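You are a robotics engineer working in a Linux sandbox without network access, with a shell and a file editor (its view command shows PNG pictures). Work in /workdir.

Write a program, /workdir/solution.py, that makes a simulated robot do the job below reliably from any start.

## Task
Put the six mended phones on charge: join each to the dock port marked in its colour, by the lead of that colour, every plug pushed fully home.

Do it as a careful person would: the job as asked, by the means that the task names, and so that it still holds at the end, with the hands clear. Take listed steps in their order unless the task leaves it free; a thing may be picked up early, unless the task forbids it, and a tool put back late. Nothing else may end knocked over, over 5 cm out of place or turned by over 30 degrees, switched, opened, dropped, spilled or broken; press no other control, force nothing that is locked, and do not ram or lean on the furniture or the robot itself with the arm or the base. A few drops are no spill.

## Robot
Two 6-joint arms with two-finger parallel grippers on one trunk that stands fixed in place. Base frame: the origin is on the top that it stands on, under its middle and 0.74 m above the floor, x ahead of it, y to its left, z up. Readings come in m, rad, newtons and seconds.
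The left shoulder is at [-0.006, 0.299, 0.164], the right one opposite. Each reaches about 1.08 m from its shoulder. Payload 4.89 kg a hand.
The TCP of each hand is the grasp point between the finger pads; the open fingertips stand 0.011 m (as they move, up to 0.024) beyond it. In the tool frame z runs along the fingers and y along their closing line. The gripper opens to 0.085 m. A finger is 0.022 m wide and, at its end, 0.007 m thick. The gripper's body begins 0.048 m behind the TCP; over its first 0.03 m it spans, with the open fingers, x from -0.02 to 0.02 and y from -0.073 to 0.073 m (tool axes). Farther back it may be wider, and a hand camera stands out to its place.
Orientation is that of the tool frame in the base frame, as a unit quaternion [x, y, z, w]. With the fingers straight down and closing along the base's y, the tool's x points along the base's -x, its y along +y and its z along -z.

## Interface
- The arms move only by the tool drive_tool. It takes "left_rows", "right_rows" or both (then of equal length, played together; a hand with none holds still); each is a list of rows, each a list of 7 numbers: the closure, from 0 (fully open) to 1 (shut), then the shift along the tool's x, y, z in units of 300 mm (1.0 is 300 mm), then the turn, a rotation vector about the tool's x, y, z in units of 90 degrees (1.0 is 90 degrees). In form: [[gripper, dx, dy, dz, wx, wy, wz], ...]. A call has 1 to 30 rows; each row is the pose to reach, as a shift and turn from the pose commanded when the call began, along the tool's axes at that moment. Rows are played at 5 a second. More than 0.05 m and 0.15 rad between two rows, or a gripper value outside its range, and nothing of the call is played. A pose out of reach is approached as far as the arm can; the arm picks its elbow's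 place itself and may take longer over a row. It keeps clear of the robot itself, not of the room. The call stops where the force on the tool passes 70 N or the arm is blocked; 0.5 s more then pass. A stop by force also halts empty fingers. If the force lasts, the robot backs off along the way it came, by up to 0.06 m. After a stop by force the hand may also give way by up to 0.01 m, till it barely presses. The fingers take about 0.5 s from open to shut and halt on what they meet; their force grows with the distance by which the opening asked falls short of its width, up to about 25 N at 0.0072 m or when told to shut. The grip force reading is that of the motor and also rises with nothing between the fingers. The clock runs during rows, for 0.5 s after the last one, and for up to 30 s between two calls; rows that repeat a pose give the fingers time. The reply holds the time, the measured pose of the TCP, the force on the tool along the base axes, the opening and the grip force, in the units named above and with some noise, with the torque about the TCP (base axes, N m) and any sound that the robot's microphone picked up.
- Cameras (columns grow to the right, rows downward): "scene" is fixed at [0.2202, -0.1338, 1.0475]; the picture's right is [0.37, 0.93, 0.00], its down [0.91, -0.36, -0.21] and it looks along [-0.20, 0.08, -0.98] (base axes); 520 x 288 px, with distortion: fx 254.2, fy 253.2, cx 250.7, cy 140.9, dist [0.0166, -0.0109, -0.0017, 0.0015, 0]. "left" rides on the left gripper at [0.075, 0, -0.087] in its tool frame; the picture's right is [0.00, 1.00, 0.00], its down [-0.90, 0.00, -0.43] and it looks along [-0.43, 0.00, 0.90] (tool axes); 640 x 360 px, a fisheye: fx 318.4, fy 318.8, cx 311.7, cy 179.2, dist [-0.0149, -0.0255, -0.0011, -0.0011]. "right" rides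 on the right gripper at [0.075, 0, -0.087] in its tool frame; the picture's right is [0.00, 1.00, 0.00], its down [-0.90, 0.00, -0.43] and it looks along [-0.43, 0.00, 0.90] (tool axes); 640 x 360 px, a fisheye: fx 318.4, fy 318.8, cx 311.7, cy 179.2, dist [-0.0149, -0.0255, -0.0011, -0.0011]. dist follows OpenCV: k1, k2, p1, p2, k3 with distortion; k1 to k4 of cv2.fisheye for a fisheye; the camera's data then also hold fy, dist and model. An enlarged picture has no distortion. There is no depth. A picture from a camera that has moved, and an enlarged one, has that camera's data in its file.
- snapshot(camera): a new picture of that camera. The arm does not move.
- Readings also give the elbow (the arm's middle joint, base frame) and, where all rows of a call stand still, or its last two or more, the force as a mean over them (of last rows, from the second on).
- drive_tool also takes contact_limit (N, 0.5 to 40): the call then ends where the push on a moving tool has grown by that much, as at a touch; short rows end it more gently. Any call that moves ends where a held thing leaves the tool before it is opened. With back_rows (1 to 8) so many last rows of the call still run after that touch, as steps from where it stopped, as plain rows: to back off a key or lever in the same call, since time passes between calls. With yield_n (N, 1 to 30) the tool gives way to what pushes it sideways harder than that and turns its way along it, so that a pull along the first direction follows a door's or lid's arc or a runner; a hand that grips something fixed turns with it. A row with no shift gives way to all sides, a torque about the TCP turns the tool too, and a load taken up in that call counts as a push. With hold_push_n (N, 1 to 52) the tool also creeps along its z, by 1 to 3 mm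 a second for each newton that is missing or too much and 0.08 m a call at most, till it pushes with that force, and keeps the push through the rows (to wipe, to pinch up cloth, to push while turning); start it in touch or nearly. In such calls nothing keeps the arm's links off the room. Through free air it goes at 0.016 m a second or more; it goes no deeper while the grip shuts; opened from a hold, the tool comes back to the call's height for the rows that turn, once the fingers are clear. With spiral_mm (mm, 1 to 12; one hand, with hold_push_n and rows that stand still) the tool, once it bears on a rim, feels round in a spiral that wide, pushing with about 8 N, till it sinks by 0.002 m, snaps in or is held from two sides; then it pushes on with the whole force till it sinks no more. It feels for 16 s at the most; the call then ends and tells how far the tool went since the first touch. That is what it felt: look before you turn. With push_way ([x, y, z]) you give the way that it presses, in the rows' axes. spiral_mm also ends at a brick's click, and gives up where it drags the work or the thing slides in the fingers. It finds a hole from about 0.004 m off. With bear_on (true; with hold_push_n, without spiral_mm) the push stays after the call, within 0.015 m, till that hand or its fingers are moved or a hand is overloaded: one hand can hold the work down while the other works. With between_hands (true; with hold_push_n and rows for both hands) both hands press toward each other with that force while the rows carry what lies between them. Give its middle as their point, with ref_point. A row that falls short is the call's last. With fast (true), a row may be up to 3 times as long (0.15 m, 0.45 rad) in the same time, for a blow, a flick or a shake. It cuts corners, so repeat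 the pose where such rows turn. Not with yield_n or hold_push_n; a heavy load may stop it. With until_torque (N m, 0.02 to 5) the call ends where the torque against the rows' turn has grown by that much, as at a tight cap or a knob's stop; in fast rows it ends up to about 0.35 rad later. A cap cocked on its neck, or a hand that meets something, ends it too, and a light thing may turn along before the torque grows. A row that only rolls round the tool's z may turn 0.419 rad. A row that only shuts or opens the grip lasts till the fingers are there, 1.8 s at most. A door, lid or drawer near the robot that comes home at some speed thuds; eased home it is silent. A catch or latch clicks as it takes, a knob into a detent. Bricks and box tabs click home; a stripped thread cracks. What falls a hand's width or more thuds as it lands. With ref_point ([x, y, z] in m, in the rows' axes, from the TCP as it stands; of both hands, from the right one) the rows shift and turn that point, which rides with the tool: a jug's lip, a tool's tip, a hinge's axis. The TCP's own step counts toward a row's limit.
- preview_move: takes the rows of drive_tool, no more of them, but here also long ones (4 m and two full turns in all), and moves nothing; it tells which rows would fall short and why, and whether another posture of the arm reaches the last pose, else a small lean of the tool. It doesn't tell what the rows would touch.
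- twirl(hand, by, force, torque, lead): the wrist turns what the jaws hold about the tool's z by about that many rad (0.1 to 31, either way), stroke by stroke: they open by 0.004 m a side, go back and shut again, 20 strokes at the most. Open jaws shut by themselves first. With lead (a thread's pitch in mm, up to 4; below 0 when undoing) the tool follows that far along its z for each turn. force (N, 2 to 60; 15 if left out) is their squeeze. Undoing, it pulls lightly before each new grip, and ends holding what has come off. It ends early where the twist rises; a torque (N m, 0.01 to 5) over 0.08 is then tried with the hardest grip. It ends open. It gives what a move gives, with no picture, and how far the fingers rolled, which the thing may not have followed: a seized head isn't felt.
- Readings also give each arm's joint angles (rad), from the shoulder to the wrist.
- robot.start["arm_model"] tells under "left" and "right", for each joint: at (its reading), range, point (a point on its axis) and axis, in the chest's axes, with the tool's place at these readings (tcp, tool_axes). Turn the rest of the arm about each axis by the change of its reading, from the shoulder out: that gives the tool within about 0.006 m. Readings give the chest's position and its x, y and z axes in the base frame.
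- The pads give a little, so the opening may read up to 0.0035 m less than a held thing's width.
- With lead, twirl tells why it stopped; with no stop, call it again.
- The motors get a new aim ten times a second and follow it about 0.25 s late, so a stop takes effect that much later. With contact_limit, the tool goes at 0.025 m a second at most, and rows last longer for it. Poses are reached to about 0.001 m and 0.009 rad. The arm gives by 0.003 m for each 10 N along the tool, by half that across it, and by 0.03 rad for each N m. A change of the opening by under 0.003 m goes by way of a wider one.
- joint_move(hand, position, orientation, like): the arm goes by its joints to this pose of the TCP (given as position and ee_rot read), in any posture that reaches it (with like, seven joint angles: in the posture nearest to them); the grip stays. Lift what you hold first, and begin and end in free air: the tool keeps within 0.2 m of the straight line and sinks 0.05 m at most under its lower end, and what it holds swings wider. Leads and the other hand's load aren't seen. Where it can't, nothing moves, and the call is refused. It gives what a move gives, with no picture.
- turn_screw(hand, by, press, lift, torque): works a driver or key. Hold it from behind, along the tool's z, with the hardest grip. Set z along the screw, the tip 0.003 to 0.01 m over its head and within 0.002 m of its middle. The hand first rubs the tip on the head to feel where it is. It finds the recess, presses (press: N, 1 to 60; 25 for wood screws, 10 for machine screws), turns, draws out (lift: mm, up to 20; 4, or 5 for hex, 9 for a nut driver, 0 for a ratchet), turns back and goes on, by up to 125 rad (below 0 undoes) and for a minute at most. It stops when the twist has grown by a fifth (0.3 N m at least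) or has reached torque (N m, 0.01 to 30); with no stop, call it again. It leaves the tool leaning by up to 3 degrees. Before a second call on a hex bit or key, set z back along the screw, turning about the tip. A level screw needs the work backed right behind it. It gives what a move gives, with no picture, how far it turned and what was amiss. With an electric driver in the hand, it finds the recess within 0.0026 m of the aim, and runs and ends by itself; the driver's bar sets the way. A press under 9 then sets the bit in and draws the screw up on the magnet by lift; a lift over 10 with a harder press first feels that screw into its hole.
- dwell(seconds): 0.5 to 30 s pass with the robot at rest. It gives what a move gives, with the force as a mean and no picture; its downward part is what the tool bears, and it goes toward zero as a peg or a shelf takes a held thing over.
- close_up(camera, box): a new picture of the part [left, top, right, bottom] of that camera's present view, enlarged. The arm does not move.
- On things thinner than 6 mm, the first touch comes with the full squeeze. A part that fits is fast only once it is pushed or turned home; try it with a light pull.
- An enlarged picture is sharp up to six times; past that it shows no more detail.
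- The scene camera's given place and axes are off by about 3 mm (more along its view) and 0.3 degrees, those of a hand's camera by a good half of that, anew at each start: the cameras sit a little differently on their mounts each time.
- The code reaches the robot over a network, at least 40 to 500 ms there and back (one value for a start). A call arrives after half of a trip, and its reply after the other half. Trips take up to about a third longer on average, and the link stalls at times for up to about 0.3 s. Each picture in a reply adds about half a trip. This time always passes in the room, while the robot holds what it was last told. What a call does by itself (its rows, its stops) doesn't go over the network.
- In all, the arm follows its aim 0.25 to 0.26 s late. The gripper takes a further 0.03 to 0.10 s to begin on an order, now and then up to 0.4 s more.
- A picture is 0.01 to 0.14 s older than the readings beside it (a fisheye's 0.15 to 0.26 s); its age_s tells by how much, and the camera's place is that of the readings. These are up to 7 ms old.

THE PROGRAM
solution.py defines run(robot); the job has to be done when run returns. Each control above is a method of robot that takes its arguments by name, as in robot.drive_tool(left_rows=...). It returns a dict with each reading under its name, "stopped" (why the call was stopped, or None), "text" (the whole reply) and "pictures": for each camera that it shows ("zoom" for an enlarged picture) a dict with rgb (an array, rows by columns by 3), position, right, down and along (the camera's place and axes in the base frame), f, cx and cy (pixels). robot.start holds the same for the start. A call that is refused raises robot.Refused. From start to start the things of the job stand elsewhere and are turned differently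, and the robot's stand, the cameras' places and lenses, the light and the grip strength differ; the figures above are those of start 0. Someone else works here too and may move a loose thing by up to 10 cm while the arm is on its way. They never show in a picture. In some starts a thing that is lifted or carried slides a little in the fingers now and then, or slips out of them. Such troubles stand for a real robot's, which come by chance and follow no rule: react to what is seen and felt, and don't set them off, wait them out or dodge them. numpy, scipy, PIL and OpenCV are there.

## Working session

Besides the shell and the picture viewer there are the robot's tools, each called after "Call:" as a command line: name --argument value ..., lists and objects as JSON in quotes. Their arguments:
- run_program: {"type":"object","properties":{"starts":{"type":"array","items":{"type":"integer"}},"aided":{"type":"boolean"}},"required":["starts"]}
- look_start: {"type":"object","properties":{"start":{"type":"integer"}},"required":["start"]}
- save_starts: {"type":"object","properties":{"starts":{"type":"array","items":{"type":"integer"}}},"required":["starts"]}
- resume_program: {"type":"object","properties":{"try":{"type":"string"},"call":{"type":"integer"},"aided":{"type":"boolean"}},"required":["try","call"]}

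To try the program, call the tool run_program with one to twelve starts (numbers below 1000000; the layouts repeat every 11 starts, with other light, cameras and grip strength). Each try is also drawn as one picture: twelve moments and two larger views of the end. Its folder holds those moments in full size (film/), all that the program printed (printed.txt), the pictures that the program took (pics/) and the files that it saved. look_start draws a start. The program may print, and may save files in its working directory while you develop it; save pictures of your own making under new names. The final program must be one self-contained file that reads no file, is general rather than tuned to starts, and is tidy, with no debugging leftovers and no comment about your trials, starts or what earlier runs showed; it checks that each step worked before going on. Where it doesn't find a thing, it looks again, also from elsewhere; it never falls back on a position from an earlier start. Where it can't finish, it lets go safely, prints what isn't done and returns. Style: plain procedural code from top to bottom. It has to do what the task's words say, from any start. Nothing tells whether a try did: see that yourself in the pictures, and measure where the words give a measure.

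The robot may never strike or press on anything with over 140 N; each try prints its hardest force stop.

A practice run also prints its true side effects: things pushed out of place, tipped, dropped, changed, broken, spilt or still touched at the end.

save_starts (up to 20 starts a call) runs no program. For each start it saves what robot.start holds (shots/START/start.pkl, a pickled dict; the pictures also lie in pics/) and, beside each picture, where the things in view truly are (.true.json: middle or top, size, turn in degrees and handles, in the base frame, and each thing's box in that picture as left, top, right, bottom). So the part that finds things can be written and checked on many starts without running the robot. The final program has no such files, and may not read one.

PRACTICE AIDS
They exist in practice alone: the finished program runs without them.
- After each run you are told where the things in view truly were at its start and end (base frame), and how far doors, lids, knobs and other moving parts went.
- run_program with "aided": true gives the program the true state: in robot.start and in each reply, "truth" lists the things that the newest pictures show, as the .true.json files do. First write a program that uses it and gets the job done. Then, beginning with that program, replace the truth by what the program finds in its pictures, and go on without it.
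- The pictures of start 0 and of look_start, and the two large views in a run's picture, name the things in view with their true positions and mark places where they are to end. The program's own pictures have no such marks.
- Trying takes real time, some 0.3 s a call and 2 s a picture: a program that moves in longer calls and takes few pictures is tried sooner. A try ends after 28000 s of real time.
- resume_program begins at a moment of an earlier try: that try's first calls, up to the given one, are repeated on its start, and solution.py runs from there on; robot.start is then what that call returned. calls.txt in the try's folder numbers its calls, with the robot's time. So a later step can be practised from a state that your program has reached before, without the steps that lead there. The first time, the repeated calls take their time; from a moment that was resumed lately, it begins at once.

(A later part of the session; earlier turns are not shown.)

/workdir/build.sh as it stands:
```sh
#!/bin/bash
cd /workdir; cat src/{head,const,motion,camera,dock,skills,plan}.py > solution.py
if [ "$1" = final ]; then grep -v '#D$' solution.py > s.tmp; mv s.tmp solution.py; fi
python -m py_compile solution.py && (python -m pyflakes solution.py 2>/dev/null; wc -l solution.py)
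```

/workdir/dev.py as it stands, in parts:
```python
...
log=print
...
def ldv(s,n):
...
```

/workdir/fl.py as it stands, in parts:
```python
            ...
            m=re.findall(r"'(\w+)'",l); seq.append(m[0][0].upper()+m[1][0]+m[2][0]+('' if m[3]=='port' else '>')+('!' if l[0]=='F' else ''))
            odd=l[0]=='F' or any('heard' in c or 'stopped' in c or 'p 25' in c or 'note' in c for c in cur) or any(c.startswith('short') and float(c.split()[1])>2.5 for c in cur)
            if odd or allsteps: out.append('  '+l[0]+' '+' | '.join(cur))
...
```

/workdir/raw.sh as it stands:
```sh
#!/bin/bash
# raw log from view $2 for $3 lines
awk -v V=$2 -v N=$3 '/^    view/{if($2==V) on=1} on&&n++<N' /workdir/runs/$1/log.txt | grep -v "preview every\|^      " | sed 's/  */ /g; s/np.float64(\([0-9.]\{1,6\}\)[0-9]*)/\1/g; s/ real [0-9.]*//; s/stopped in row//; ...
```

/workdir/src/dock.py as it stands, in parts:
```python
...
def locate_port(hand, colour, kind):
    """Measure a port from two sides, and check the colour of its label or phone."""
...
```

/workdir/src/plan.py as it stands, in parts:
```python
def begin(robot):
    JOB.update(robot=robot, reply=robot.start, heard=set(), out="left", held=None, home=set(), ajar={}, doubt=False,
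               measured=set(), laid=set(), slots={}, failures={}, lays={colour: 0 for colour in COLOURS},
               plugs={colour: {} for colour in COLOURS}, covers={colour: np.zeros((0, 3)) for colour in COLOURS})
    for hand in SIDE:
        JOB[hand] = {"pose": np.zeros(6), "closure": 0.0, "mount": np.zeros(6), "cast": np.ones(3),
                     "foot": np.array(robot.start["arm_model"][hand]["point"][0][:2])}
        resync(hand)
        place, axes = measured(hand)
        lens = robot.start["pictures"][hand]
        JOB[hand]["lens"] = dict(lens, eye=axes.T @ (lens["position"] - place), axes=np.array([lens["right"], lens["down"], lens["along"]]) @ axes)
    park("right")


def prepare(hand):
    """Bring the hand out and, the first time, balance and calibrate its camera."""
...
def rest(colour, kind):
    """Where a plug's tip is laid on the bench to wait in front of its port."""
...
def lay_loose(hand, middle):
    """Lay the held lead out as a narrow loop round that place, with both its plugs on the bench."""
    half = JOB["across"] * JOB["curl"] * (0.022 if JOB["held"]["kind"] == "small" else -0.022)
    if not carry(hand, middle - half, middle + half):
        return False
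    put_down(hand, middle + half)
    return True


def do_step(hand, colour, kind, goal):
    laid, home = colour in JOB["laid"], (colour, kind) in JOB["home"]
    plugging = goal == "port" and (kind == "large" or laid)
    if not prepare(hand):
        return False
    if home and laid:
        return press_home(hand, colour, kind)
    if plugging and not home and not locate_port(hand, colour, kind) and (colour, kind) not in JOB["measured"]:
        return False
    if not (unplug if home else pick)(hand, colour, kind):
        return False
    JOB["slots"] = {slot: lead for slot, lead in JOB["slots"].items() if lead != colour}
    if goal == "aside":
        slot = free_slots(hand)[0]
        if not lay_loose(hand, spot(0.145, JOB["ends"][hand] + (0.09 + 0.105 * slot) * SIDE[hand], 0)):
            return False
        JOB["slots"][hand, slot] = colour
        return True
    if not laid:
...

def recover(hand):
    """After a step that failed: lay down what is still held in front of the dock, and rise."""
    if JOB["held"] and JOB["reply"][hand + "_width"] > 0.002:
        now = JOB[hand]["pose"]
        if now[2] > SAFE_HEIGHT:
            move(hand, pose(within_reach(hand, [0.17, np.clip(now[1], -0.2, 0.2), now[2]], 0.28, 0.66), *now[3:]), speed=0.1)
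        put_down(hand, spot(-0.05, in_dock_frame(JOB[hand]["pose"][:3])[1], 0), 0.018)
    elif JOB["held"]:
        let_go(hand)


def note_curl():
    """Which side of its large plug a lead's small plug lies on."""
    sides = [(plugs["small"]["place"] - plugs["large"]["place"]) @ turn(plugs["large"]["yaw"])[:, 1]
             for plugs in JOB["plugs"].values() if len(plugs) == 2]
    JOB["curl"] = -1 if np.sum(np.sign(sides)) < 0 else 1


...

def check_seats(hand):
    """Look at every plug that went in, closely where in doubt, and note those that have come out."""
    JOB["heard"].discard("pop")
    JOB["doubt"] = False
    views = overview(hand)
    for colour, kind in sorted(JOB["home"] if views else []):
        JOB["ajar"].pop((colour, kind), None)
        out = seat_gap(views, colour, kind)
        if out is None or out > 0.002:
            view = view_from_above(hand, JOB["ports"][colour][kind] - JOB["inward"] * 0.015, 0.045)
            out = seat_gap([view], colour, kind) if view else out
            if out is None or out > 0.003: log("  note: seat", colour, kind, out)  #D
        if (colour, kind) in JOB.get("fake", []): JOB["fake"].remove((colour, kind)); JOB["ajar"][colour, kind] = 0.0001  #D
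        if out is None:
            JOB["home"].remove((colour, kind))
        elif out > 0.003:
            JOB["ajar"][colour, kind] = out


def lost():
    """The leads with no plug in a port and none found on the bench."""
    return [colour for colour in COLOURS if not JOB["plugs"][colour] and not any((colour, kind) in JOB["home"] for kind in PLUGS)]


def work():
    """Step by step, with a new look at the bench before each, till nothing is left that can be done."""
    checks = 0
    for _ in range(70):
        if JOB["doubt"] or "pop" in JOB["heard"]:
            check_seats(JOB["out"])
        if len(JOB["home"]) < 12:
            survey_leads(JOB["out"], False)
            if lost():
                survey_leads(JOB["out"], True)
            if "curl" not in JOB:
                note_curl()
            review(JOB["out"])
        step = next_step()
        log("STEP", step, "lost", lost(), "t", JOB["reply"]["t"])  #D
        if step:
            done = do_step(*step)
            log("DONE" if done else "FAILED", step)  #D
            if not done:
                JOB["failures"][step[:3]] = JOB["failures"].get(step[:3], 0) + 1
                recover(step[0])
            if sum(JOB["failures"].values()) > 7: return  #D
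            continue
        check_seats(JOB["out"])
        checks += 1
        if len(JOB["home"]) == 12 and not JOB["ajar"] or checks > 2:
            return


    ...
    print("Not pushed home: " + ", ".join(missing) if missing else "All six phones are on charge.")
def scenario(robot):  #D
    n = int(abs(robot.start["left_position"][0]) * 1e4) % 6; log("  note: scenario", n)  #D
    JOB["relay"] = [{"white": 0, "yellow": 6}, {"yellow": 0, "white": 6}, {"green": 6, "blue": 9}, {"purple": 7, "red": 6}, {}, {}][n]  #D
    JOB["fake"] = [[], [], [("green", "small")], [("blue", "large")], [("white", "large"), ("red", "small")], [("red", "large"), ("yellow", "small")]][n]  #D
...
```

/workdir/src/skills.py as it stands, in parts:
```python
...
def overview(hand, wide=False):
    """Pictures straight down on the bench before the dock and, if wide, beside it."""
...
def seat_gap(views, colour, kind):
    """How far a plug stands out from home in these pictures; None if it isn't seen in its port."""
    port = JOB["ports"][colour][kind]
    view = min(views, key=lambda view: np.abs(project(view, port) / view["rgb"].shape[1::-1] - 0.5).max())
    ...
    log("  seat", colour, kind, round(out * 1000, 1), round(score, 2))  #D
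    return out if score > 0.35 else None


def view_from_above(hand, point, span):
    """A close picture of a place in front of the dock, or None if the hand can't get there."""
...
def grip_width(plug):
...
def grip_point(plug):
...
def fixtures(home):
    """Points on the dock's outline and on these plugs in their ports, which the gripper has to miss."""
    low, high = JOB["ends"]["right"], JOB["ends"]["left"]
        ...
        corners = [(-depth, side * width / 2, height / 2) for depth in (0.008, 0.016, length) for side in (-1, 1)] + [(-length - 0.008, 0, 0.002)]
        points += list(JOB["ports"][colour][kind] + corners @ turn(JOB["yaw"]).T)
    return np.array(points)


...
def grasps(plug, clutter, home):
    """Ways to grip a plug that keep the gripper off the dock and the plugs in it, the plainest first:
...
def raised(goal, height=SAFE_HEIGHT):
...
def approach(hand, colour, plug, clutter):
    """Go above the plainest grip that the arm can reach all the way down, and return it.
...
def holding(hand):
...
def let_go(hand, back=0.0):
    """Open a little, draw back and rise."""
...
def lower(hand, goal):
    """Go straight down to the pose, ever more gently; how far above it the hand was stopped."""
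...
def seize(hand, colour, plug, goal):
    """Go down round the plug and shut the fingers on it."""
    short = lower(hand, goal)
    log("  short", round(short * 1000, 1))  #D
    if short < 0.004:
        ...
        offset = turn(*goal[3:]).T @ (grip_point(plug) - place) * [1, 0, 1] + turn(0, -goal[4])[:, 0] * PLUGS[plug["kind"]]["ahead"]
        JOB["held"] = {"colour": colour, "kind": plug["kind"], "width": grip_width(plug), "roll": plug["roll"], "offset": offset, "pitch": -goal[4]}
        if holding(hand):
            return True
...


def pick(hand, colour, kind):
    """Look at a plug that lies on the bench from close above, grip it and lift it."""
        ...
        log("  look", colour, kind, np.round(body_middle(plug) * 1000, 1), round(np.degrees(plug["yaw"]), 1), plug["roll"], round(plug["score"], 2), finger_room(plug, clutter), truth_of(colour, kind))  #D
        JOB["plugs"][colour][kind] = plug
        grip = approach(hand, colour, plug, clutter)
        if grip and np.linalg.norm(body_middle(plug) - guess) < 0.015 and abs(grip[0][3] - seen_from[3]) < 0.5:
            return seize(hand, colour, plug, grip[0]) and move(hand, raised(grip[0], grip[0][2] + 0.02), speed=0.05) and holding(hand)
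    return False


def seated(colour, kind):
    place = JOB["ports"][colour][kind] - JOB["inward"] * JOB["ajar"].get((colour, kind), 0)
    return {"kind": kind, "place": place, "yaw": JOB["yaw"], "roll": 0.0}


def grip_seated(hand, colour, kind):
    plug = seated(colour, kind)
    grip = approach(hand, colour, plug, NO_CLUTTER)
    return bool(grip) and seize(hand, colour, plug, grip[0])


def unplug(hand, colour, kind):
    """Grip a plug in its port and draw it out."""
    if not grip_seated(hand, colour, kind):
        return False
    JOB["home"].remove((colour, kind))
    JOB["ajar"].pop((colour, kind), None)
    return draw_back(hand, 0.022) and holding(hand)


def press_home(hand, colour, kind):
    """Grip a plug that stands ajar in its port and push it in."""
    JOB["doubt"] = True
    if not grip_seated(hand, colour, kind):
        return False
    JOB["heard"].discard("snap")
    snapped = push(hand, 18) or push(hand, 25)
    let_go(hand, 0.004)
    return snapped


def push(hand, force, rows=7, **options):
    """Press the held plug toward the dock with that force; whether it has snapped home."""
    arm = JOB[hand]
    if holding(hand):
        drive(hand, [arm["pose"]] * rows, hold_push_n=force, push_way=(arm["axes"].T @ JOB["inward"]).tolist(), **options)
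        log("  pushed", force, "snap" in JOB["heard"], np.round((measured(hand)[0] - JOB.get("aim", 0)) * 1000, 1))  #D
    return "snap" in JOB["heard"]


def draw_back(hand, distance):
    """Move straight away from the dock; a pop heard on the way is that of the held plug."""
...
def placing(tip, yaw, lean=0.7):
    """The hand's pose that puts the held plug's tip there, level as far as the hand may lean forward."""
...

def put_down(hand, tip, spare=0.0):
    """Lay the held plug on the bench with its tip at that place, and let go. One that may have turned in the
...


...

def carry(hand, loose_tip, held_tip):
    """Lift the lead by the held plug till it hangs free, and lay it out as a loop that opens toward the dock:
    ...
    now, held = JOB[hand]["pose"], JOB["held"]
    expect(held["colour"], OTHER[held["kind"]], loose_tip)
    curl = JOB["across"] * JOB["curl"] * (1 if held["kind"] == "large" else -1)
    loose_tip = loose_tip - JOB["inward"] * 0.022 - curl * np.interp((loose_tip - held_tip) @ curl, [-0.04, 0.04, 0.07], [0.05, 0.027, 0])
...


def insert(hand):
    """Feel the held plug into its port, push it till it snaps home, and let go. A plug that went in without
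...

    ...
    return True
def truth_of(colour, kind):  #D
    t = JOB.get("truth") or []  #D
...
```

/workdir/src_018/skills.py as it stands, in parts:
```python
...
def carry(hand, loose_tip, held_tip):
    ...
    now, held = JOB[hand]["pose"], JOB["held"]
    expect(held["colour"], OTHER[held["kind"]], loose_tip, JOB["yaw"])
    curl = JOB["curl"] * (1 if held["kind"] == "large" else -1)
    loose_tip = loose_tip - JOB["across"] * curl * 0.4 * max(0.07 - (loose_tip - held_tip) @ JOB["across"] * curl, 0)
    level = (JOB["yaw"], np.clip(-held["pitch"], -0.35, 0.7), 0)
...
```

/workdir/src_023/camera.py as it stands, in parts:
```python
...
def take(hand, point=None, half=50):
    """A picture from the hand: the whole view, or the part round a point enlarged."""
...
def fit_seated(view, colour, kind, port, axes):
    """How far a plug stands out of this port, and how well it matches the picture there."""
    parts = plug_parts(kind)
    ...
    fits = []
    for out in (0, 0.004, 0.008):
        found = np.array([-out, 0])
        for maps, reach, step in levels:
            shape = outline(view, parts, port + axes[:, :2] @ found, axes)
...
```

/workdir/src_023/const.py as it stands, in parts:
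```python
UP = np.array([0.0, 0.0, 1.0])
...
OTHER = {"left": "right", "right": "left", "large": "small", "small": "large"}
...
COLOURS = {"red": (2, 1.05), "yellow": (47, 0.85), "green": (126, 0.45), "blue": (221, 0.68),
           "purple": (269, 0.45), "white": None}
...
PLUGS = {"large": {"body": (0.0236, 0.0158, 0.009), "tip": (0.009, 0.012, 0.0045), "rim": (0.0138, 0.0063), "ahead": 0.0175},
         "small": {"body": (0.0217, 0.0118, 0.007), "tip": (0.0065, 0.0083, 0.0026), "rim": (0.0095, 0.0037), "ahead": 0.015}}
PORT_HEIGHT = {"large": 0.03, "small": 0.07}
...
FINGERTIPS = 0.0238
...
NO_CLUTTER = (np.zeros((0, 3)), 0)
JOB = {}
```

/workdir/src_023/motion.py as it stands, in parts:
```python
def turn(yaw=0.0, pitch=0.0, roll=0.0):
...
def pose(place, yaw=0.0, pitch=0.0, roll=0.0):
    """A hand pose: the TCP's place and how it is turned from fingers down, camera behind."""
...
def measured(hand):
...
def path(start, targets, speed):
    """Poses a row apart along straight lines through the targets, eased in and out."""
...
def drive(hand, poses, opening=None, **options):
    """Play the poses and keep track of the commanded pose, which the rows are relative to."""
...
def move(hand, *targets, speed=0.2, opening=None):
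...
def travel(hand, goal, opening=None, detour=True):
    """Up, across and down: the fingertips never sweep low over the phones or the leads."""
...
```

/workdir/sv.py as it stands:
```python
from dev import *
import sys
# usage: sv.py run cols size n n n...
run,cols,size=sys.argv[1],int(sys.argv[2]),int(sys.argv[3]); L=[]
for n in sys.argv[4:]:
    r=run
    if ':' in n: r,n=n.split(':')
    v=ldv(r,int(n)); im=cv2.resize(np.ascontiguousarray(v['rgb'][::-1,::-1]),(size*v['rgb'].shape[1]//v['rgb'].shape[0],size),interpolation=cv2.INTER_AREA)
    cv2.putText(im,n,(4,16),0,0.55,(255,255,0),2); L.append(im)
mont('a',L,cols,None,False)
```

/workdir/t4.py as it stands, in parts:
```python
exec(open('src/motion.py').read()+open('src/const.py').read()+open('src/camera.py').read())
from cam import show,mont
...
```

View /workdir/v/a.png

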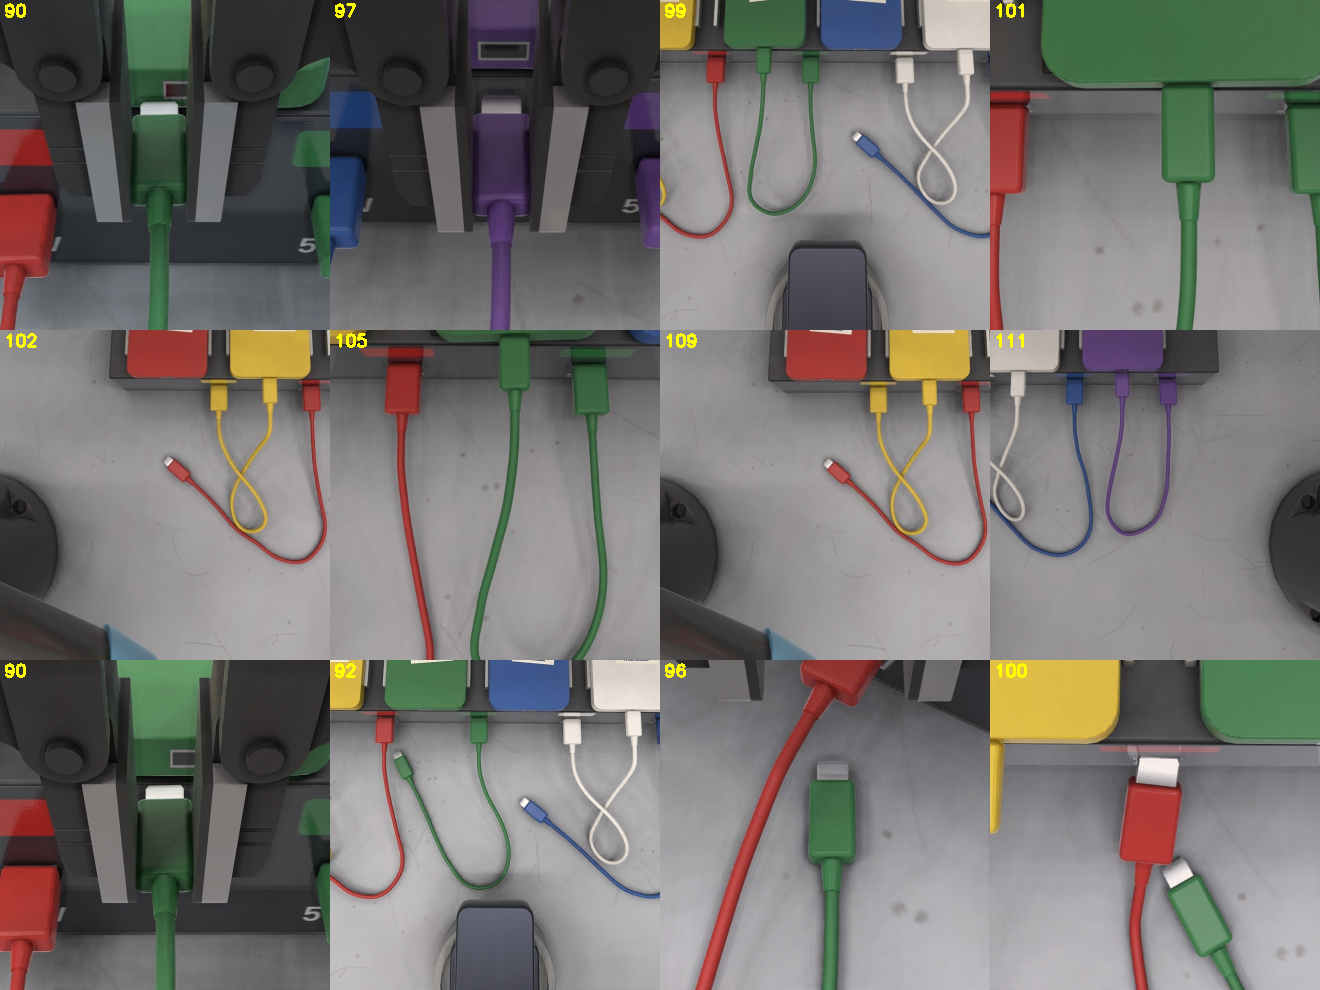

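```bash
cd /workdir && ./raw.sh 024_start28 97 10 330; echo; ./raw.sh 024_start23 96 10 330; grep -h "seat purple" runs/024_start23/log.txt; python fl.py 024_start23 all | grep "purple small\|white large" | cut -c1-250;  ./raw.sh 024_start23 10 14 200; grep -h "heard" runs/02[34]*/log.txt | sed "s/.*\['//; s/'.*//" | grep heard | sort | uniq -c; python sv.py 024_start23 5 260 96 100 101 103 113 10 12 53 54 56
```

```text
 view 97
 grip []
 l [ 0.2043 -0.2038 0.0849] [0. 0. 0.] err [-6.7 0.1 0.4] F [-1.4, 1.1, 0.5] w 0.0119 t 1046.8  9 (left hand): TOUCH
 touch [-0.2 0.1 0.4]
 l [ 0.1976 -0.2038 0.0849] [0. 0. 0.] err [ 0.9 -0.2 0.1] F [-11.5, -0.2, 1.4] w 0.0119 t 1049.0 
 pushed 11 False [ 0.7 -0.2 0.1]
 l [ 0.1985 -0.204 0.085 ] [0. 1. 0.] err [ 5.2 0. -1.1] F [-1.4, -0.1, 0.7] w 0.0119 t 1054.1  3 (left hand): it sank and bears again, or is held from two sides [0.0054, 0.0, -0.0009]']
 pushed 8 False [ 5.9 -0.2 -1. ]
 l [ 0.2037 -0.204 0.0839] [ 0. -1. -0.] err [0.5 0.1 0.3] F [-17.4, -0.4, 1.5] w 0.0119 t 1056.3 
 pushed 18 False [ 6.4 -0.1 -0.7]

 view 96
 grip []
 l [ 0.2058 -0.2044 0.0857] [0. 0. 0.] err [-6.2 -0.2 -0. ] F [-1.0, 0.6, 0.8] w 0.0120 t 882.8  10 (left hand): TOUCH
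 touch [ 0.3 -0.2 -0. ]
 l [ 0.1996 -0.2044 0.0858] [0. 0. 0.] err [ 0.8 -0.2 -0.2] F [-11.4, 0.2, 1.3] w 0.0120 t 884.8 
 pushed 11 False [ 1.1 -0.2 -0.1]
 l [ 0.2004 -0.2046 0.0856] [0. 1. 0.] err [ 5.1 1.9 -1.9] F [-1.5, -0.2, -0.4] w 0.0120 t 889.3  3 (left hand): it sank and bears again, or is held from two sides [0.0051, 0.0015, -0.0016]']
 pushed 8 False [ 6.2 1.7 -2. ]
 l [ 0.2055 -0.2027 0.0837] [ 0. -1. 0.] err [0.5 0.1 0.1] F [-17.8, -0.9, 1.6] w 0.0120 t 891.3 
 pushed 18 False [ 6.7 1.8 -1.9]
  seat purple large 0.2 0.65
  seat purple small 12.3 -0.0
  seat purple small 7.8 0.04
  note: seat purple small None
  seat purple large -0.1 0.66
  seat purple large -0.2 0.66
  seat purple small -1.6 0.73
  seat purple large -0.1 0.65
  seat purple small -1.7 0.73
  seat purple large 0.0 0.66
  seat purple small -1.6 0.73
  D v9 | left white large aside | v10 (92,-241,-2° s0.96 c0.0) | short 0.5 | stopped in row 17 (left hand): the held thing left the tool; the commanded pose is now the
  F v51 | left white large port | v54 (344,377,14° s0.98 c0.030) | short 6.3
  D v57 | left white large port | v60 (344,377,14° s0.98 c0.0) | short 0.4 | v61 tilt 95 | touch [1.2 -0.3 0.6] | p 11 - [4.6 -1. 0.8] | p 18 snap [9.7 -0.9 1.2]
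  D v92 | left purple small port | v95 (181,-198,-5° s0.85 c0.0) | short 0.7 | v96 tilt None | touch [0.3 -0.2 -0. ] | p 11 - [1.1 -0.2 -0.1] | p 8 - [6.2 1.7 -2. ] | p 18 - [6.7 1.8 -1.9] | p 25 - [6.6 1.6 -1.7]
  v100  note: seat purple small None
  F v103 | right white large port | short -0.2 | p 18 - [-7. 134.6 -32.9] | p 25 - [-6.7 134.7 -32.7]
  D v109 | left purple small port | v112 (200,-194,-6° s0.85 c0.0) | short 0.2 | v113 tilt None | touch [0.4 -0.6 -0.1] | p 11 - [2.9 -0.6 0.5] | p 18 snap [6.7 -0.4 0.2]
 view 10
 look white large [ 92.1 -241.1 4.5] -1.9 0.0 0.96 (0.0, 0.0258, 0.0) [([0.092, -0.241, 0.005], -92.0, 90)]
 l [ 0.0864 -0.2409 0.118 ] [-2. 0. 0.] err [0.6 0.3 0.9] F [-0.4, 0.4, 0.8] w 0.0261 t 45.4 
 l [ 0.0864 -0.2409 0.0371] [-2. 0. 0.] err [-0.1 0.3 1. ] F [0.2, 0.2, -0.3] w 0.0261 t 49.8 
 l [ 0.0864 -0.2409 0.0241] [-2. 0. 0.] err [-0.1 0.7 0.5] F [0.0, -0.1, -0.3] w 0.0261 t 52.6 
 short 0.5
 l [ 0.0864 -0.2409 0.0241] [-2. 0. 0.] err [-0.1 0.7 0.5] F [-0.4, -0.6, 0.3] w 0.0160 t 54.0 
 l [ 0.0864 -0.2409 0.0441] [-2. 0. 0.] err [-0.3 0.1 0.6] F [0.2, -0.2, -1.1] w 0.0160 t 55.9 
 l [ 0.2365 -0.0365 0.403 ] [0. 0. 0.] err [-1. -0.8 1.3] F [0.1, -0.6, -0.2] w 0.0160 t 61.3 
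 l [0.4188 0.3926 0.328 ] [0. 0. 0.] err [ 1.3 0.5 -0.6] F [0.5, -0.1, -0.2] w 0.0160 t 66.5 
 l [0.3363 0.3716 0.118 ] [0. 0. 0.] err [ 0.5 0.5 -0.6] F [-1.1, -0.2, 0.7] w 0.0160 t 73.3 
     20 heard: pop
    173 heard: snap
```

View /workdir/v/a.png

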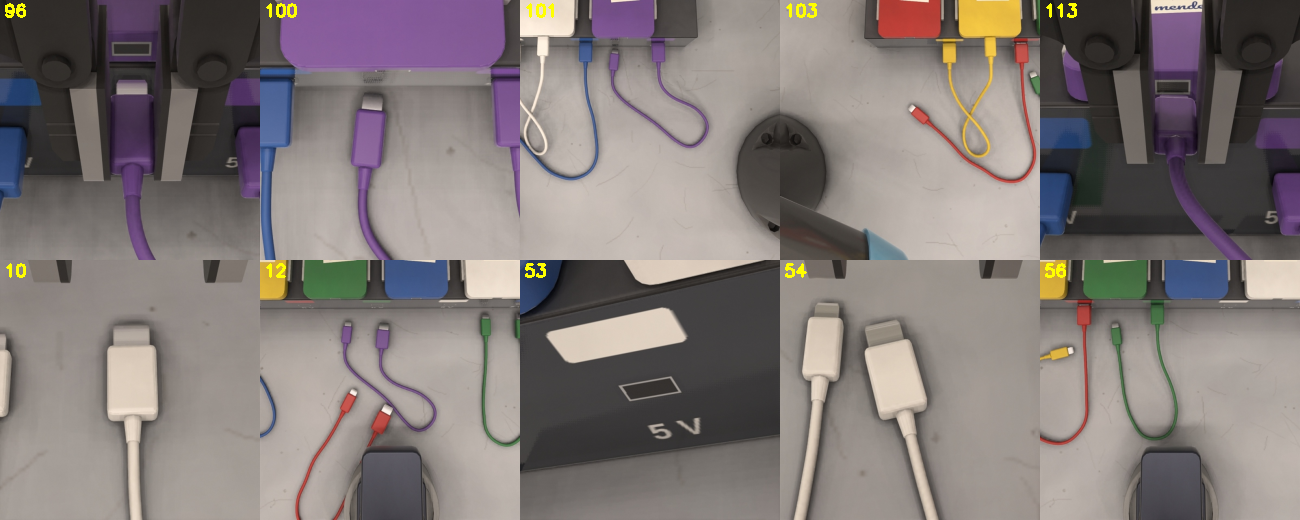

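```bash
cd /workdir && for s in 22 24 25 26 27 29 30 32 33; do python fl.py 024_start$s all; done > /tmp/a.txt; grep " small port.*touch" /tmp/a.txt | grep "p 8" | sed 's/.*| \(left\|right\) //; s/ port.*tilt/ tilt/' | cut -c1-200; echo; grep " small port.*touch" /tmp/a.txt | grep -vc "p 8"; grep " small port.*touch" /tmp/a.txt | grep -v "p 8" | grep -c "p 18"; grep " large port.*touch" /tmp/a.txt | grep -vc "p 8";  grep " large port.*touch" /tmp/a.txt | grep "p 8" | sed 's/.*| \(left\|right\) //; s/ port.*tilt/ tilt/' | cut -c1-200; ./raw.sh 024_start29 112 9 400;  python sv.py 024_start29 4 330 111 112 119 024_start22:111
```

```text
green small tilt 91 | touch [2.3 0.4 0.1] | p 11 - [4.1 0.7 0.3] | p 8 - [4.8 -0.8 2.7] | p 18 snap [8.6 -0.1 2. ]
purple small tilt None | touch [1.3 -0. -0.2] | p 11 - [3.2 -0.4 0.3] | p 8 snap [5.3 0.8 -0. ] | p 18 snap [7.2 0.4 0.3]
purple small tilt None | touch [1.2 -0.2 -1.8] | p 11 - [1.7 -0.5 -2.2] | p 8 - [1.5 -0.1 -1.3] | p 18 - [1.8 -0.4 -1.5]
white small tilt 92 | touch [0.8 0.1 -0.1] | p 11 - [2.7 -0.2 -1. ] | p 8 snap [5.6 -2.9 -1.5] | p 18 snap [7.1 -2.9 -1.3]
white small tilt 90 | touch [-0.7 -0. 0.2] | p 11 - [1.2 -0. 0.1] | p 8 - [1.4 -2.1 2.3] | p 18 snap [5.7 -1.4 1.6]
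yellow small tilt 89 | touch [-3.8 0.2 0.3] | p 11 - [-1.8 0.2 0.6] | p 8 snap [0.6 -0.8 -1.7] | p 18 snap [2.7 -0.7 -1.2]
purple small tilt None | touch [1.8 -0.1 -0. ] | p 11 - [3.7 -0. 0.5] | p 8 snap [5.4 -1.4 -0.1] | p 18 snap [7.7 -1.3 0.1]
red small tilt 90 | touch [2.7 -0.4 -0.3] | p 11 - [4.4 -0.3 -0.2] | p 8 - [4.9 -2. 3.7] | p 18 snap [8.6 -1.5 0.5]

47
47
67
yellow large tilt 90 | touch [2.7 0.4 0.2] | p 11 - [4.7 0.2 0.6] | p 8 snap [7.8 0.3 0.5] | p 18 snap [9.5 0.2 0.8]
red large tilt 91 | touch [4.2 0. -0.2] | p 11 - [6.1 -0.2 -0.1] | p 8 snap [9.3 0. -0.3] | p 18 snap [10.5 0.4 0. ]
white large tilt 89 | touch [3.1 -0.1 -0.6] | p 11 - [4.8 0.3 -0.3] | p 8 - [5.2 0.6 -0.1] | p 18 snap [9.6 0.3 0. ]
red large tilt 84 | touch [0.7 0.6 -0.7] | p 11 - [1.4 -0.1 -0.4] | p 8 snap [8.2 -1. 1.2] | p 18 snap [9.9 -0.8 1.6]
green large tilt 90 | touch [2.6 0.3 -0.1] | p 11 - [4.6 0.3 -0.2] | p 8 - [5.4 1.2 0.2] | p 18 snap [9.8 1. 0.6]
 view 112
 grip []
 l [ 0.2042 -0.2035 0.0906] [0. 0. 0.] err [-5.3 -0.2 -1.8] F [-1.8, 0.6, -0.7] w 0.0120 t 1117.4  9 (left hand): TOUCH
 touch [ 1.2 -0.2 -1.8]
 l [ 0.1989 -0.2036 0.0906] [0. 0. 0.] err [ 0.5 -0.4 -2.2] F [-8.6, -0.4, 1.1] w 0.0120 t 1119.7 
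 pushed 11 False [ 1.7 -0.5 -2.2]
 l [ 0.1994 -0.204 0.0884] [-0. 1. -0.] err [-0.2 0.4 0.9] F [-9.1, 0.1, -1.2] w 0.0120 t 1136.8 ['the left tool went since the first touch: [-0.0002, 0.0004, 0.001]']
 pushed 8 False [ 1.5 -0.1 -1.3]
 l [ 0.1992 -0.2036 0.0893] [0. 0. 0.] err [ 0.3 -0.3 -0.2] F [-17.5, 0.7, 0.5] w 0.0120 t 1139.0 
```

View /workdir/v/a.png

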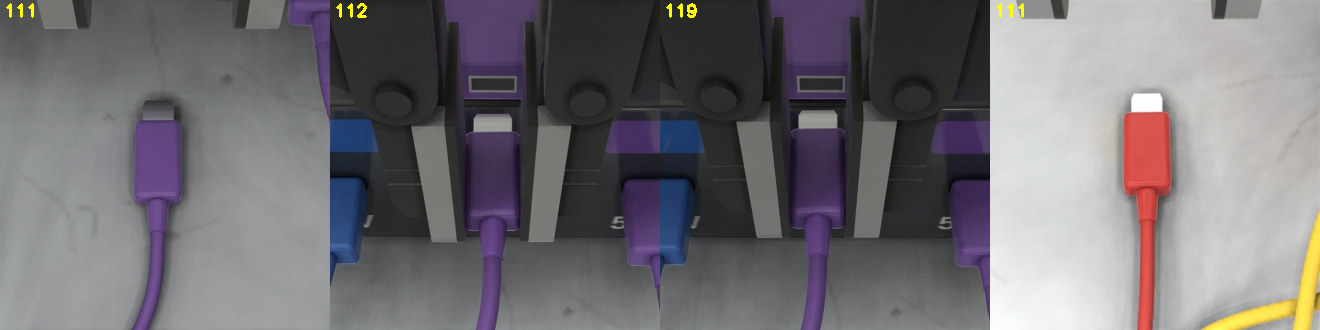

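```bash
cd /workdir && python - <<'E'
s=open('src/skills.py').read()
def rep(s,a,b):
    assert s.count(a)==1,(a,s.count(a)); return s.replace(a,b)
s=rep(s,'''    """Points on the dock's outline and on these plugs in their ports, which the gripper has to miss."""''',
'''    """Points on the dock's outline and on these plugs in their ports, which the gripper has to miss, and on
    the bench under their raised cables: a finger that came down there would lever the plug out."""''')
s=rep(s,'''        points += list(JOB["ports"][colour][kind] + corners @ turn(JOB["yaw"]).T)
''','''        corners += [(-length - depth, 0, 0.007 - PORT_HEIGHT[kind]) for depth in (0.014, 0.022, 0.03) if kind == "large"]
        points += list(JOB["ports"][colour][kind] + corners @ turn(JOB["yaw"]).T)
''')
s=rep(s,'''        JOB["held"] = {"colour": colour, "kind": plug["kind"], "width": grip_width(plug), "roll": plug["roll"], "offset": offset, "pitch": -goal[4]}
''','''        tip = grip_point(plug) + turn(goal[3])[:, 0] * (PLUGS[plug["kind"]]["ahead"] + PLUGS[plug["kind"]]["tip"][0])
        JOB["held"] = {"colour": colour, "kind": plug["kind"], "width": grip_width(plug), "roll": plug["roll"], "offset": offset,
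                       "pitch": -goal[4], "spot": (tip, goal[3])}
''')
a=s.index('def seated('); b=s.index('def push(')
s=s[:a]+'''def seated(colour, kind):
    """A plug in its port. One that has come loose may sag, so it is gripped lower."""
    out = JOB["ajar"].get((colour, kind), 0)
    place = JOB["ports"][colour][kind] - JOB["inward"] * out - UP * (0.007 if out and kind == "large" else 0)
    return {"kind": kind, "place": place, "yaw": JOB["yaw"], "roll": 0.0}


def grip_seated(hand, colour, kind):
    plug = seated(colour, kind)
    grip = approach(hand, colour, plug, NO_CLUTTER)
    return bool(grip) and seize(hand, colour, plug, grip[0])


def draw_out(hand):
    """Draw the held plug out of its port."""
    held = JOB["held"]
    JOB["home"].remove((held["colour"], held["kind"]))
    JOB["ajar"].pop((held["colour"], held["kind"]), None)
    held["spot"] = rest(held["colour"], held["kind"]), JOB["yaw"]
    return draw_back(hand, 0.022) and holding(hand)


def reseat(hand, colour, kind):
    """Push a plug that stands ajar home again. A large one that doesn't snap is drawn out, to be put in anew;
    a small one is never pulled, since its phone would come along."""
    if not grip_seated(hand, colour, kind):
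        return False
    JOB["heard"].discard("snap")
    snapped = push(hand, 18) or push(hand, 25)
    if not snapped and kind == "large":
        draw_out(hand)
        return False
    let_go(hand, 0.004)
    del JOB["ajar"][colour, kind]
    return snapped


'''+s[b:]
a=s.index('def put_down('); b=s.index('def carry(')
s=s[:a]+'''def put_down(hand, spare=0.0):
    """Lay the held plug on its spot on the bench, and let go. One that may have turned in the fingers is given
    room to spare underneath, so that its cable isn't kinked."""
    held, now = JOB["held"], JOB[hand]["pose"]
    tip, yaw = held["spot"]
    goal = placing(np.array([*tip[:2], PLUGS[held["kind"]]["body"][2] / 2 + 0.001]), yaw)
    goal[2] = max(goal[2], FINGERTIPS + 0.001) + spare
    if held["roll"]:
        goal += pose([0, 0, 0.008], roll=0.7)
    height = max(now[2], goal[2] + 0.02, 0.07)
    if move(hand, raised(now, height), raised(goal, height), speed=0.08):
        lower(hand, goal)
    expect(held["colour"], held["kind"], tip, yaw)
    let_go(hand)


def expect(colour, kind, tip, yaw):
    place = np.array([*tip[:2], PLUGS[kind]["body"][2] / 2]) - turn(yaw)[:, 0] * PLUGS[kind]["tip"][0]
    JOB["plugs"][colour][kind] = {"kind": kind, "place": place, "yaw": yaw, "roll": 0.0}


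'''+s[b:]
s=rep(s,'''    expect(held["colour"], OTHER[held["kind"]], loose_tip)
''','''    expect(held["colour"], OTHER[held["kind"]], loose_tip, JOB["yaw"])
    held["spot"] = held_tip, JOB["yaw"]
''')
a=s.index('def insert('); b=s.index('def truth_of(')
s=s[:a]+'''def regrip(hand, back):
    """Take a plug that sticks in its port farther back."""
    arm = JOB[hand]
    drive(hand, [arm["pose"] - pose(JOB["inward"] * 0.004)] * 2)
    drive(hand, [arm["pose"]] * 2, JOB["held"]["width"] + 0.006)
    move(hand, arm["pose"] - pose(JOB["inward"] * back), speed=0.02)
    drive(hand, [arm["pose"]] * 3, 0)


def insert(hand):
    """Feel the held plug into its port, push it till it snaps home, and let go. Only the snap counts, since
    a small plug can sink just as far under its phone."""
    held, arm = JOB["held"], JOB[hand]
    port, length = JOB["ports"][held["colour"]][held["kind"]], PLUGS[held["kind"]]["tip"][0]
    port = port + JOB.get("miss", {}).pop((held["colour"], held["kind"]), 0)  #D

    def aim(depth):
        return placing(port + JOB["inward"] * depth, JOB["yaw"], 0.02)

    def reached():
        return (measured(hand)[0] - aim(0)[:3]) @ JOB["inward"]

    stand = aim(-0.012 - 0.8 * port[2])
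    height = max(stand[2], arm["pose"][2], 0.07)
    if not move(hand, raised(arm["pose"], height), raised(stand, height), stand, aim(-0.008), speed=0.06) or not holding(hand):
        return False
    take(hand, port - JOB["inward"] * 0.025, 75); JOB["aim"] = aim(0)[:3]; log("  grip", truth_of(held["colour"], held["kind"]))  #D
    JOB["heard"].discard("snap")
    drive(hand, path(arm["pose"], [aim(length)], 0.008), contact_limit=4)
    log("  touch", np.round((measured(hand)[0] - aim(0)[:3]) * 1000, 1))  #D
    inside = min(reached(), length) + 0.0013
    if not push(hand, 11):
        if reached() < inside:
            push(hand, 8, 3, spiral_mm=4)
            if held["kind"] == "small" and arm["pose"][2] > stand[2] + 0.003:
                move(hand, raised(arm["pose"], stand[2] + 0.001), speed=0.01)
        if not push(hand, 18) and reached() > inside and not push(hand, 25) and reached() > length + 0.003:
            log("  note: regrip")  #D
            regrip(hand, 0.006)
            push(hand, 25)
    if "snap" not in JOB["heard"]:
        draw_back(hand, 0.02)
        return False
    let_go(hand, 0.004)
    return True
'''+s[b:]
s=rep(s,'''        JOB["plugs"][colour][kind] = plug
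        grip = approach(hand, colour, plug, clutter)
''','''        JOB["plugs"][colour][kind] = plug
        grip = approach(hand, colour, plug, clutter)
        if grip and (colour, kind) in JOB.get("slide", []): JOB["slide"].remove((colour, kind)); JOB["slid"] = 1  #D
''')
s=rep(s,'''    short = lower(hand, goal)
''','''    if JOB.pop("slid", 0): goal = goal + pose(turn(goal[3])[:, 0] * 0.008); plug = dict(plug, place=plug["place"] + turn(goal[3])[:, 0] * 0.008); move(hand, raised(goal))  #D
    short = lower(hand, goal)
''')
open('src/skills.py','w').write(s)

c=open('src/camera.py').read()
c=rep(c,'''    for out in (0, 0.004, 0.008):
        found = np.array([-out, 0])
''','''    for out, side in product((0, 0.004, 0.008), (0, -0.005, 0.005) if kind == "small" else (0,)):
        found = np.array([-out, side])
''')
c=rep(c,'''    """How far a plug stands out of this port, and how well it matches the picture there."""''','''    """How far a plug stands out of this port, and how well it matches the picture there. A phone may have shifted sideways."""''')
open('src/camera.py','w').write(c)

p=open('src/plan.py').read()
p=rep(p,'''    put_down(hand, middle + half)
''','''    put_down(hand)
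''')
p=rep(p,'press_home(hand','reseat(hand')
p=rep(p,'''    if not (unplug if home else pick)(hand, colour, kind):
''','''    if not (grip_seated(hand, colour, kind) and draw_out(hand) if home else pick(hand, colour, kind)):
''')
a=p.index('def recover('); b=p.index('def note_curl(')
p=p[:a]+'''def recover(hand):
    """After a step that failed: lay down what is still held, and rise."""
    if JOB["held"] and JOB["reply"][hand + "_width"] > 0.002:
        put_down(hand, 0.01)
    elif JOB["held"]:
        let_go(hand)


'''+p[b:]
a=p.index('def check_seats('); b=p.index('def lost(')
p=p[:a]+'''def check_seats(hand):
    """Look at every plug that went in, closely where in doubt, and note those that have come out. The look is
    stricter after a pop was heard."""
    popped = "pop" in JOB["heard"]
    JOB["heard"].discard("pop")
    limit = 0.0025 if popped else 0.004
    views = overview(hand)
    for colour, kind in sorted(JOB["home"] if views else []):
        out = seat_gap(views, colour, kind)
        if out is None or out > limit - 0.001:
            view = view_from_above(hand, JOB["ports"][colour][kind] - JOB["inward"] * 0.015, 0.045)
            out = seat_gap([view], colour, kind) if view else out
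            if out is None or out > limit: log("  note: seat", colour, kind, out)  #D
        if out is None and (popped or locate_port(hand, colour, kind)):
            JOB["home"].remove((colour, kind))
            JOB["ajar"].pop((colour, kind), None)
        elif out is not None and out > limit:
            JOB["ajar"][colour, kind] = out


'''+p[b:]
p=rep(p,'''        if JOB["doubt"] or "pop" in JOB["heard"]:
''','''        if len(JOB["home"]) == 6 and JOB.get("lever"): lever(*JOB.pop("lever"))  #D
        if "pop" in JOB["heard"]:
''')
p=rep(p,'ajar={}, doubt=False,','ajar={},')
a=p.index('def scenario(')
p=p[:a]+'''def lever(hand, *colours):  #D
    prepare(hand)  #D
    for colour, mode in colours:  #D
        if mode == "pull":  #D
            grip_seated(hand, colour, "large"); move(hand, JOB[hand]["pose"] - pose(JOB["inward"] * 0.007), speed=0.02); let_go(hand)  #D
        else:  #D
            g = pose(JOB["ports"][colour]["large"] * [1, 1, 0] - JOB["inward"] * 0.046 + UP * 0.028); travel(hand, raised(g), 0); lower(hand, g); move(hand, raised(g))  #D
        log("  note: lever", colour, mode, JOB["heard"])  #D
def scenario(robot):  #D
    n = int(abs(robot.start["left_position"][0]) * 1e4) % 4; log("  note: scenario", n)  #D
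    if n < 2: JOB["miss"] = {(c, k): np.array([0, *v]) * (1 if n == 0 else -1) * (1 if k == "small" else -1) / 1000 for c, v in zip(COLOURS, [(0, 4), (0, -2.5), (6.5, 0), (0, 6), (0, -5.5), (0, 3)]) for k in PLUGS}  #D
    if n == 2: JOB["lever"] = ("right", ("red", "press")); JOB["slide"] = [("green", "small"), ("blue", "large"), ("red", "small")]  #D
    if n == 3: JOB["lever"] = ("right", ("white", "pull"), ("green", "press")); JOB["slide"] = [("blue", "small"), ("yellow", "large")]  #D
'''
open('src/plan.py','w').write(p)
E
./build.sh; cat > t13.py <<'E'
from dev import *
JOB['ends']={'left':0.306,'right':-0.307}
L=dict(yellow=.192, red=.1045, green=.016, white=-.072, blue=-.160, purple=-.248); S=dict(red=.236, yellow=.147, green=.058, blue=-.03, white=-.116, purple=-.207)
JOB['ports']={c:{'large':np.array([.22,L[c],.03]),'small':np.array([.22,S[c],.07])} for c in L}; JOB['ajar']={}
home={(c,'large') for c in L}
for x,y,a in [(155,-130,-78),(150,-132,-82),(161,-125,-79),(167,-121,-71),(175,-114,-63),(184,-119,-52),(158,130,-77),(168,144,-71),(191,68,7),(185,77,9),(176,91,29),(187,76,10),(140,-38,50),(125,-31,56),(180,-187,7),(187,-203,0),(135,230,50)]:
    yaw=np.radians(a); plug={'kind':'small','yaw':yaw,'roll':0.,'place':np.array([x/1e3,y/1e3,.0035])+turn(yaw)[:,0]*0.01085}
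    print(x,y,a,[np.round(np.degrees(g[3:])).astype(int).tolist() for g,o in grasps(plug,NO_CLUTTER,home)][:4])
for r,n,c,k in (('024_start28',101,'green','small'),('024_start31',100,'red','large'),('024_start23',100,'purple','small')):
    v=ldv(r,n); print(r,c,k,fit_seated(v,c,k,JOB['ports'][c][k]+[0,.002*(k=='small'),0],np.eye(3)))
E
python t13.py
```

```text
1265 solution.py
155 -130 -78 [[-78, 0, 0], [-78, -9, 0], [-78, 9, 0], [-78, -17, 0]]
150 -132 -82 [[-82, 0, 0], [-82, -9, 0], [-82, 9, 0], [-82, -17, 0]]
161 -125 -79 [[-62, 0, 0], [-79, -9, 0], [-96, 9, 0], [-79, -17, 0]]
167 -121 -71 [[-45, 0, 0], [-54, -9, 0], [-71, -17, 0], [-71, 0, 6]]
175 -114 -63 [[-46, -17, 0], [-37, 0, 6], [-37, -26, 0]]
184 -119 -52 [[-35, -17, 0], [-26, 0, 6], [-35, -26, 0]]
158 130 -77 [[-77, 0, 0], [-77, -9, 0], [-94, 9, 0], [-77, -17, 0]]
168 144 -71 [[-45, 0, 0], [-54, -9, 0], [-71, -17, 0], [-71, 0, 6]]
191 68 7 [[7, -9, 0], [7, -17, 0], [16, 0, 6], [7, -26, 0]]
185 77 9 [[9, -9, 0], [9, -17, 0], [18, 0, 6], [9, -26, 0]]
176 91 29 [[55, -26, 0]]
187 76 10 [[19, -9, 0], [10, -17, 0], [10, -26, 0]]
140 -38 50 [[50, 0, 0], [50, -9, 0], [50, 9, 0], [50, -17, 0]]
125 -31 56 [[56, 0, 0], [56, -9, 0], [56, 9, 0], [56, -17, 0]]
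180 -187 7 [[7, 0, 0], [7, -9, 0], [7, -17, 0], [7, 0, 6]]
187 -203 0 [[9, 0, 0], [0, -9, 0], [0, -17, 0], [-9, 0, 6]]
135 230 50 [[50, 0, 0], [50, -9, 0], [50, 9, 0], [50, -17, 0]]
024_start28 green small (np.float64(-0.0001850000000000002), 0.8884243279133203)
024_start31 red large (np.float64(0.004355), 0.37472207897469045)
024_start23 purple small (np.float64(0.00611), 0.3352977609417091)
```

```bash
cd /workdir && python - <<'E'
s=open('src/skills.py').read()
def rep(s,a,b):
    assert s.count(a)==1,(a,s.count(a)); return s.replace(a,b)
s=rep(s,'''    """A plug in its port. One that has come loose may sag, so it is gripped lower."""
    out = JOB["ajar"].get((colour, kind), 0)
    place = JOB["ports"][colour][kind] - JOB["inward"] * out - UP * (0.007 if out and kind == "large" else 0)
''','''    place = JOB["ports"][colour][kind] - JOB["inward"] * JOB["ajar"].get((colour, kind), 0)
''')
s=rep(s,'score > 0.35 else None','score > 0.47 else None')
open('src/skills.py','w').write(s)
E
./build.sh; sed -i "s/or any('heard' in c or/or any('heard' in c and 'anew' not in c or/" fl.py
```

```text
1263 solution.py
```

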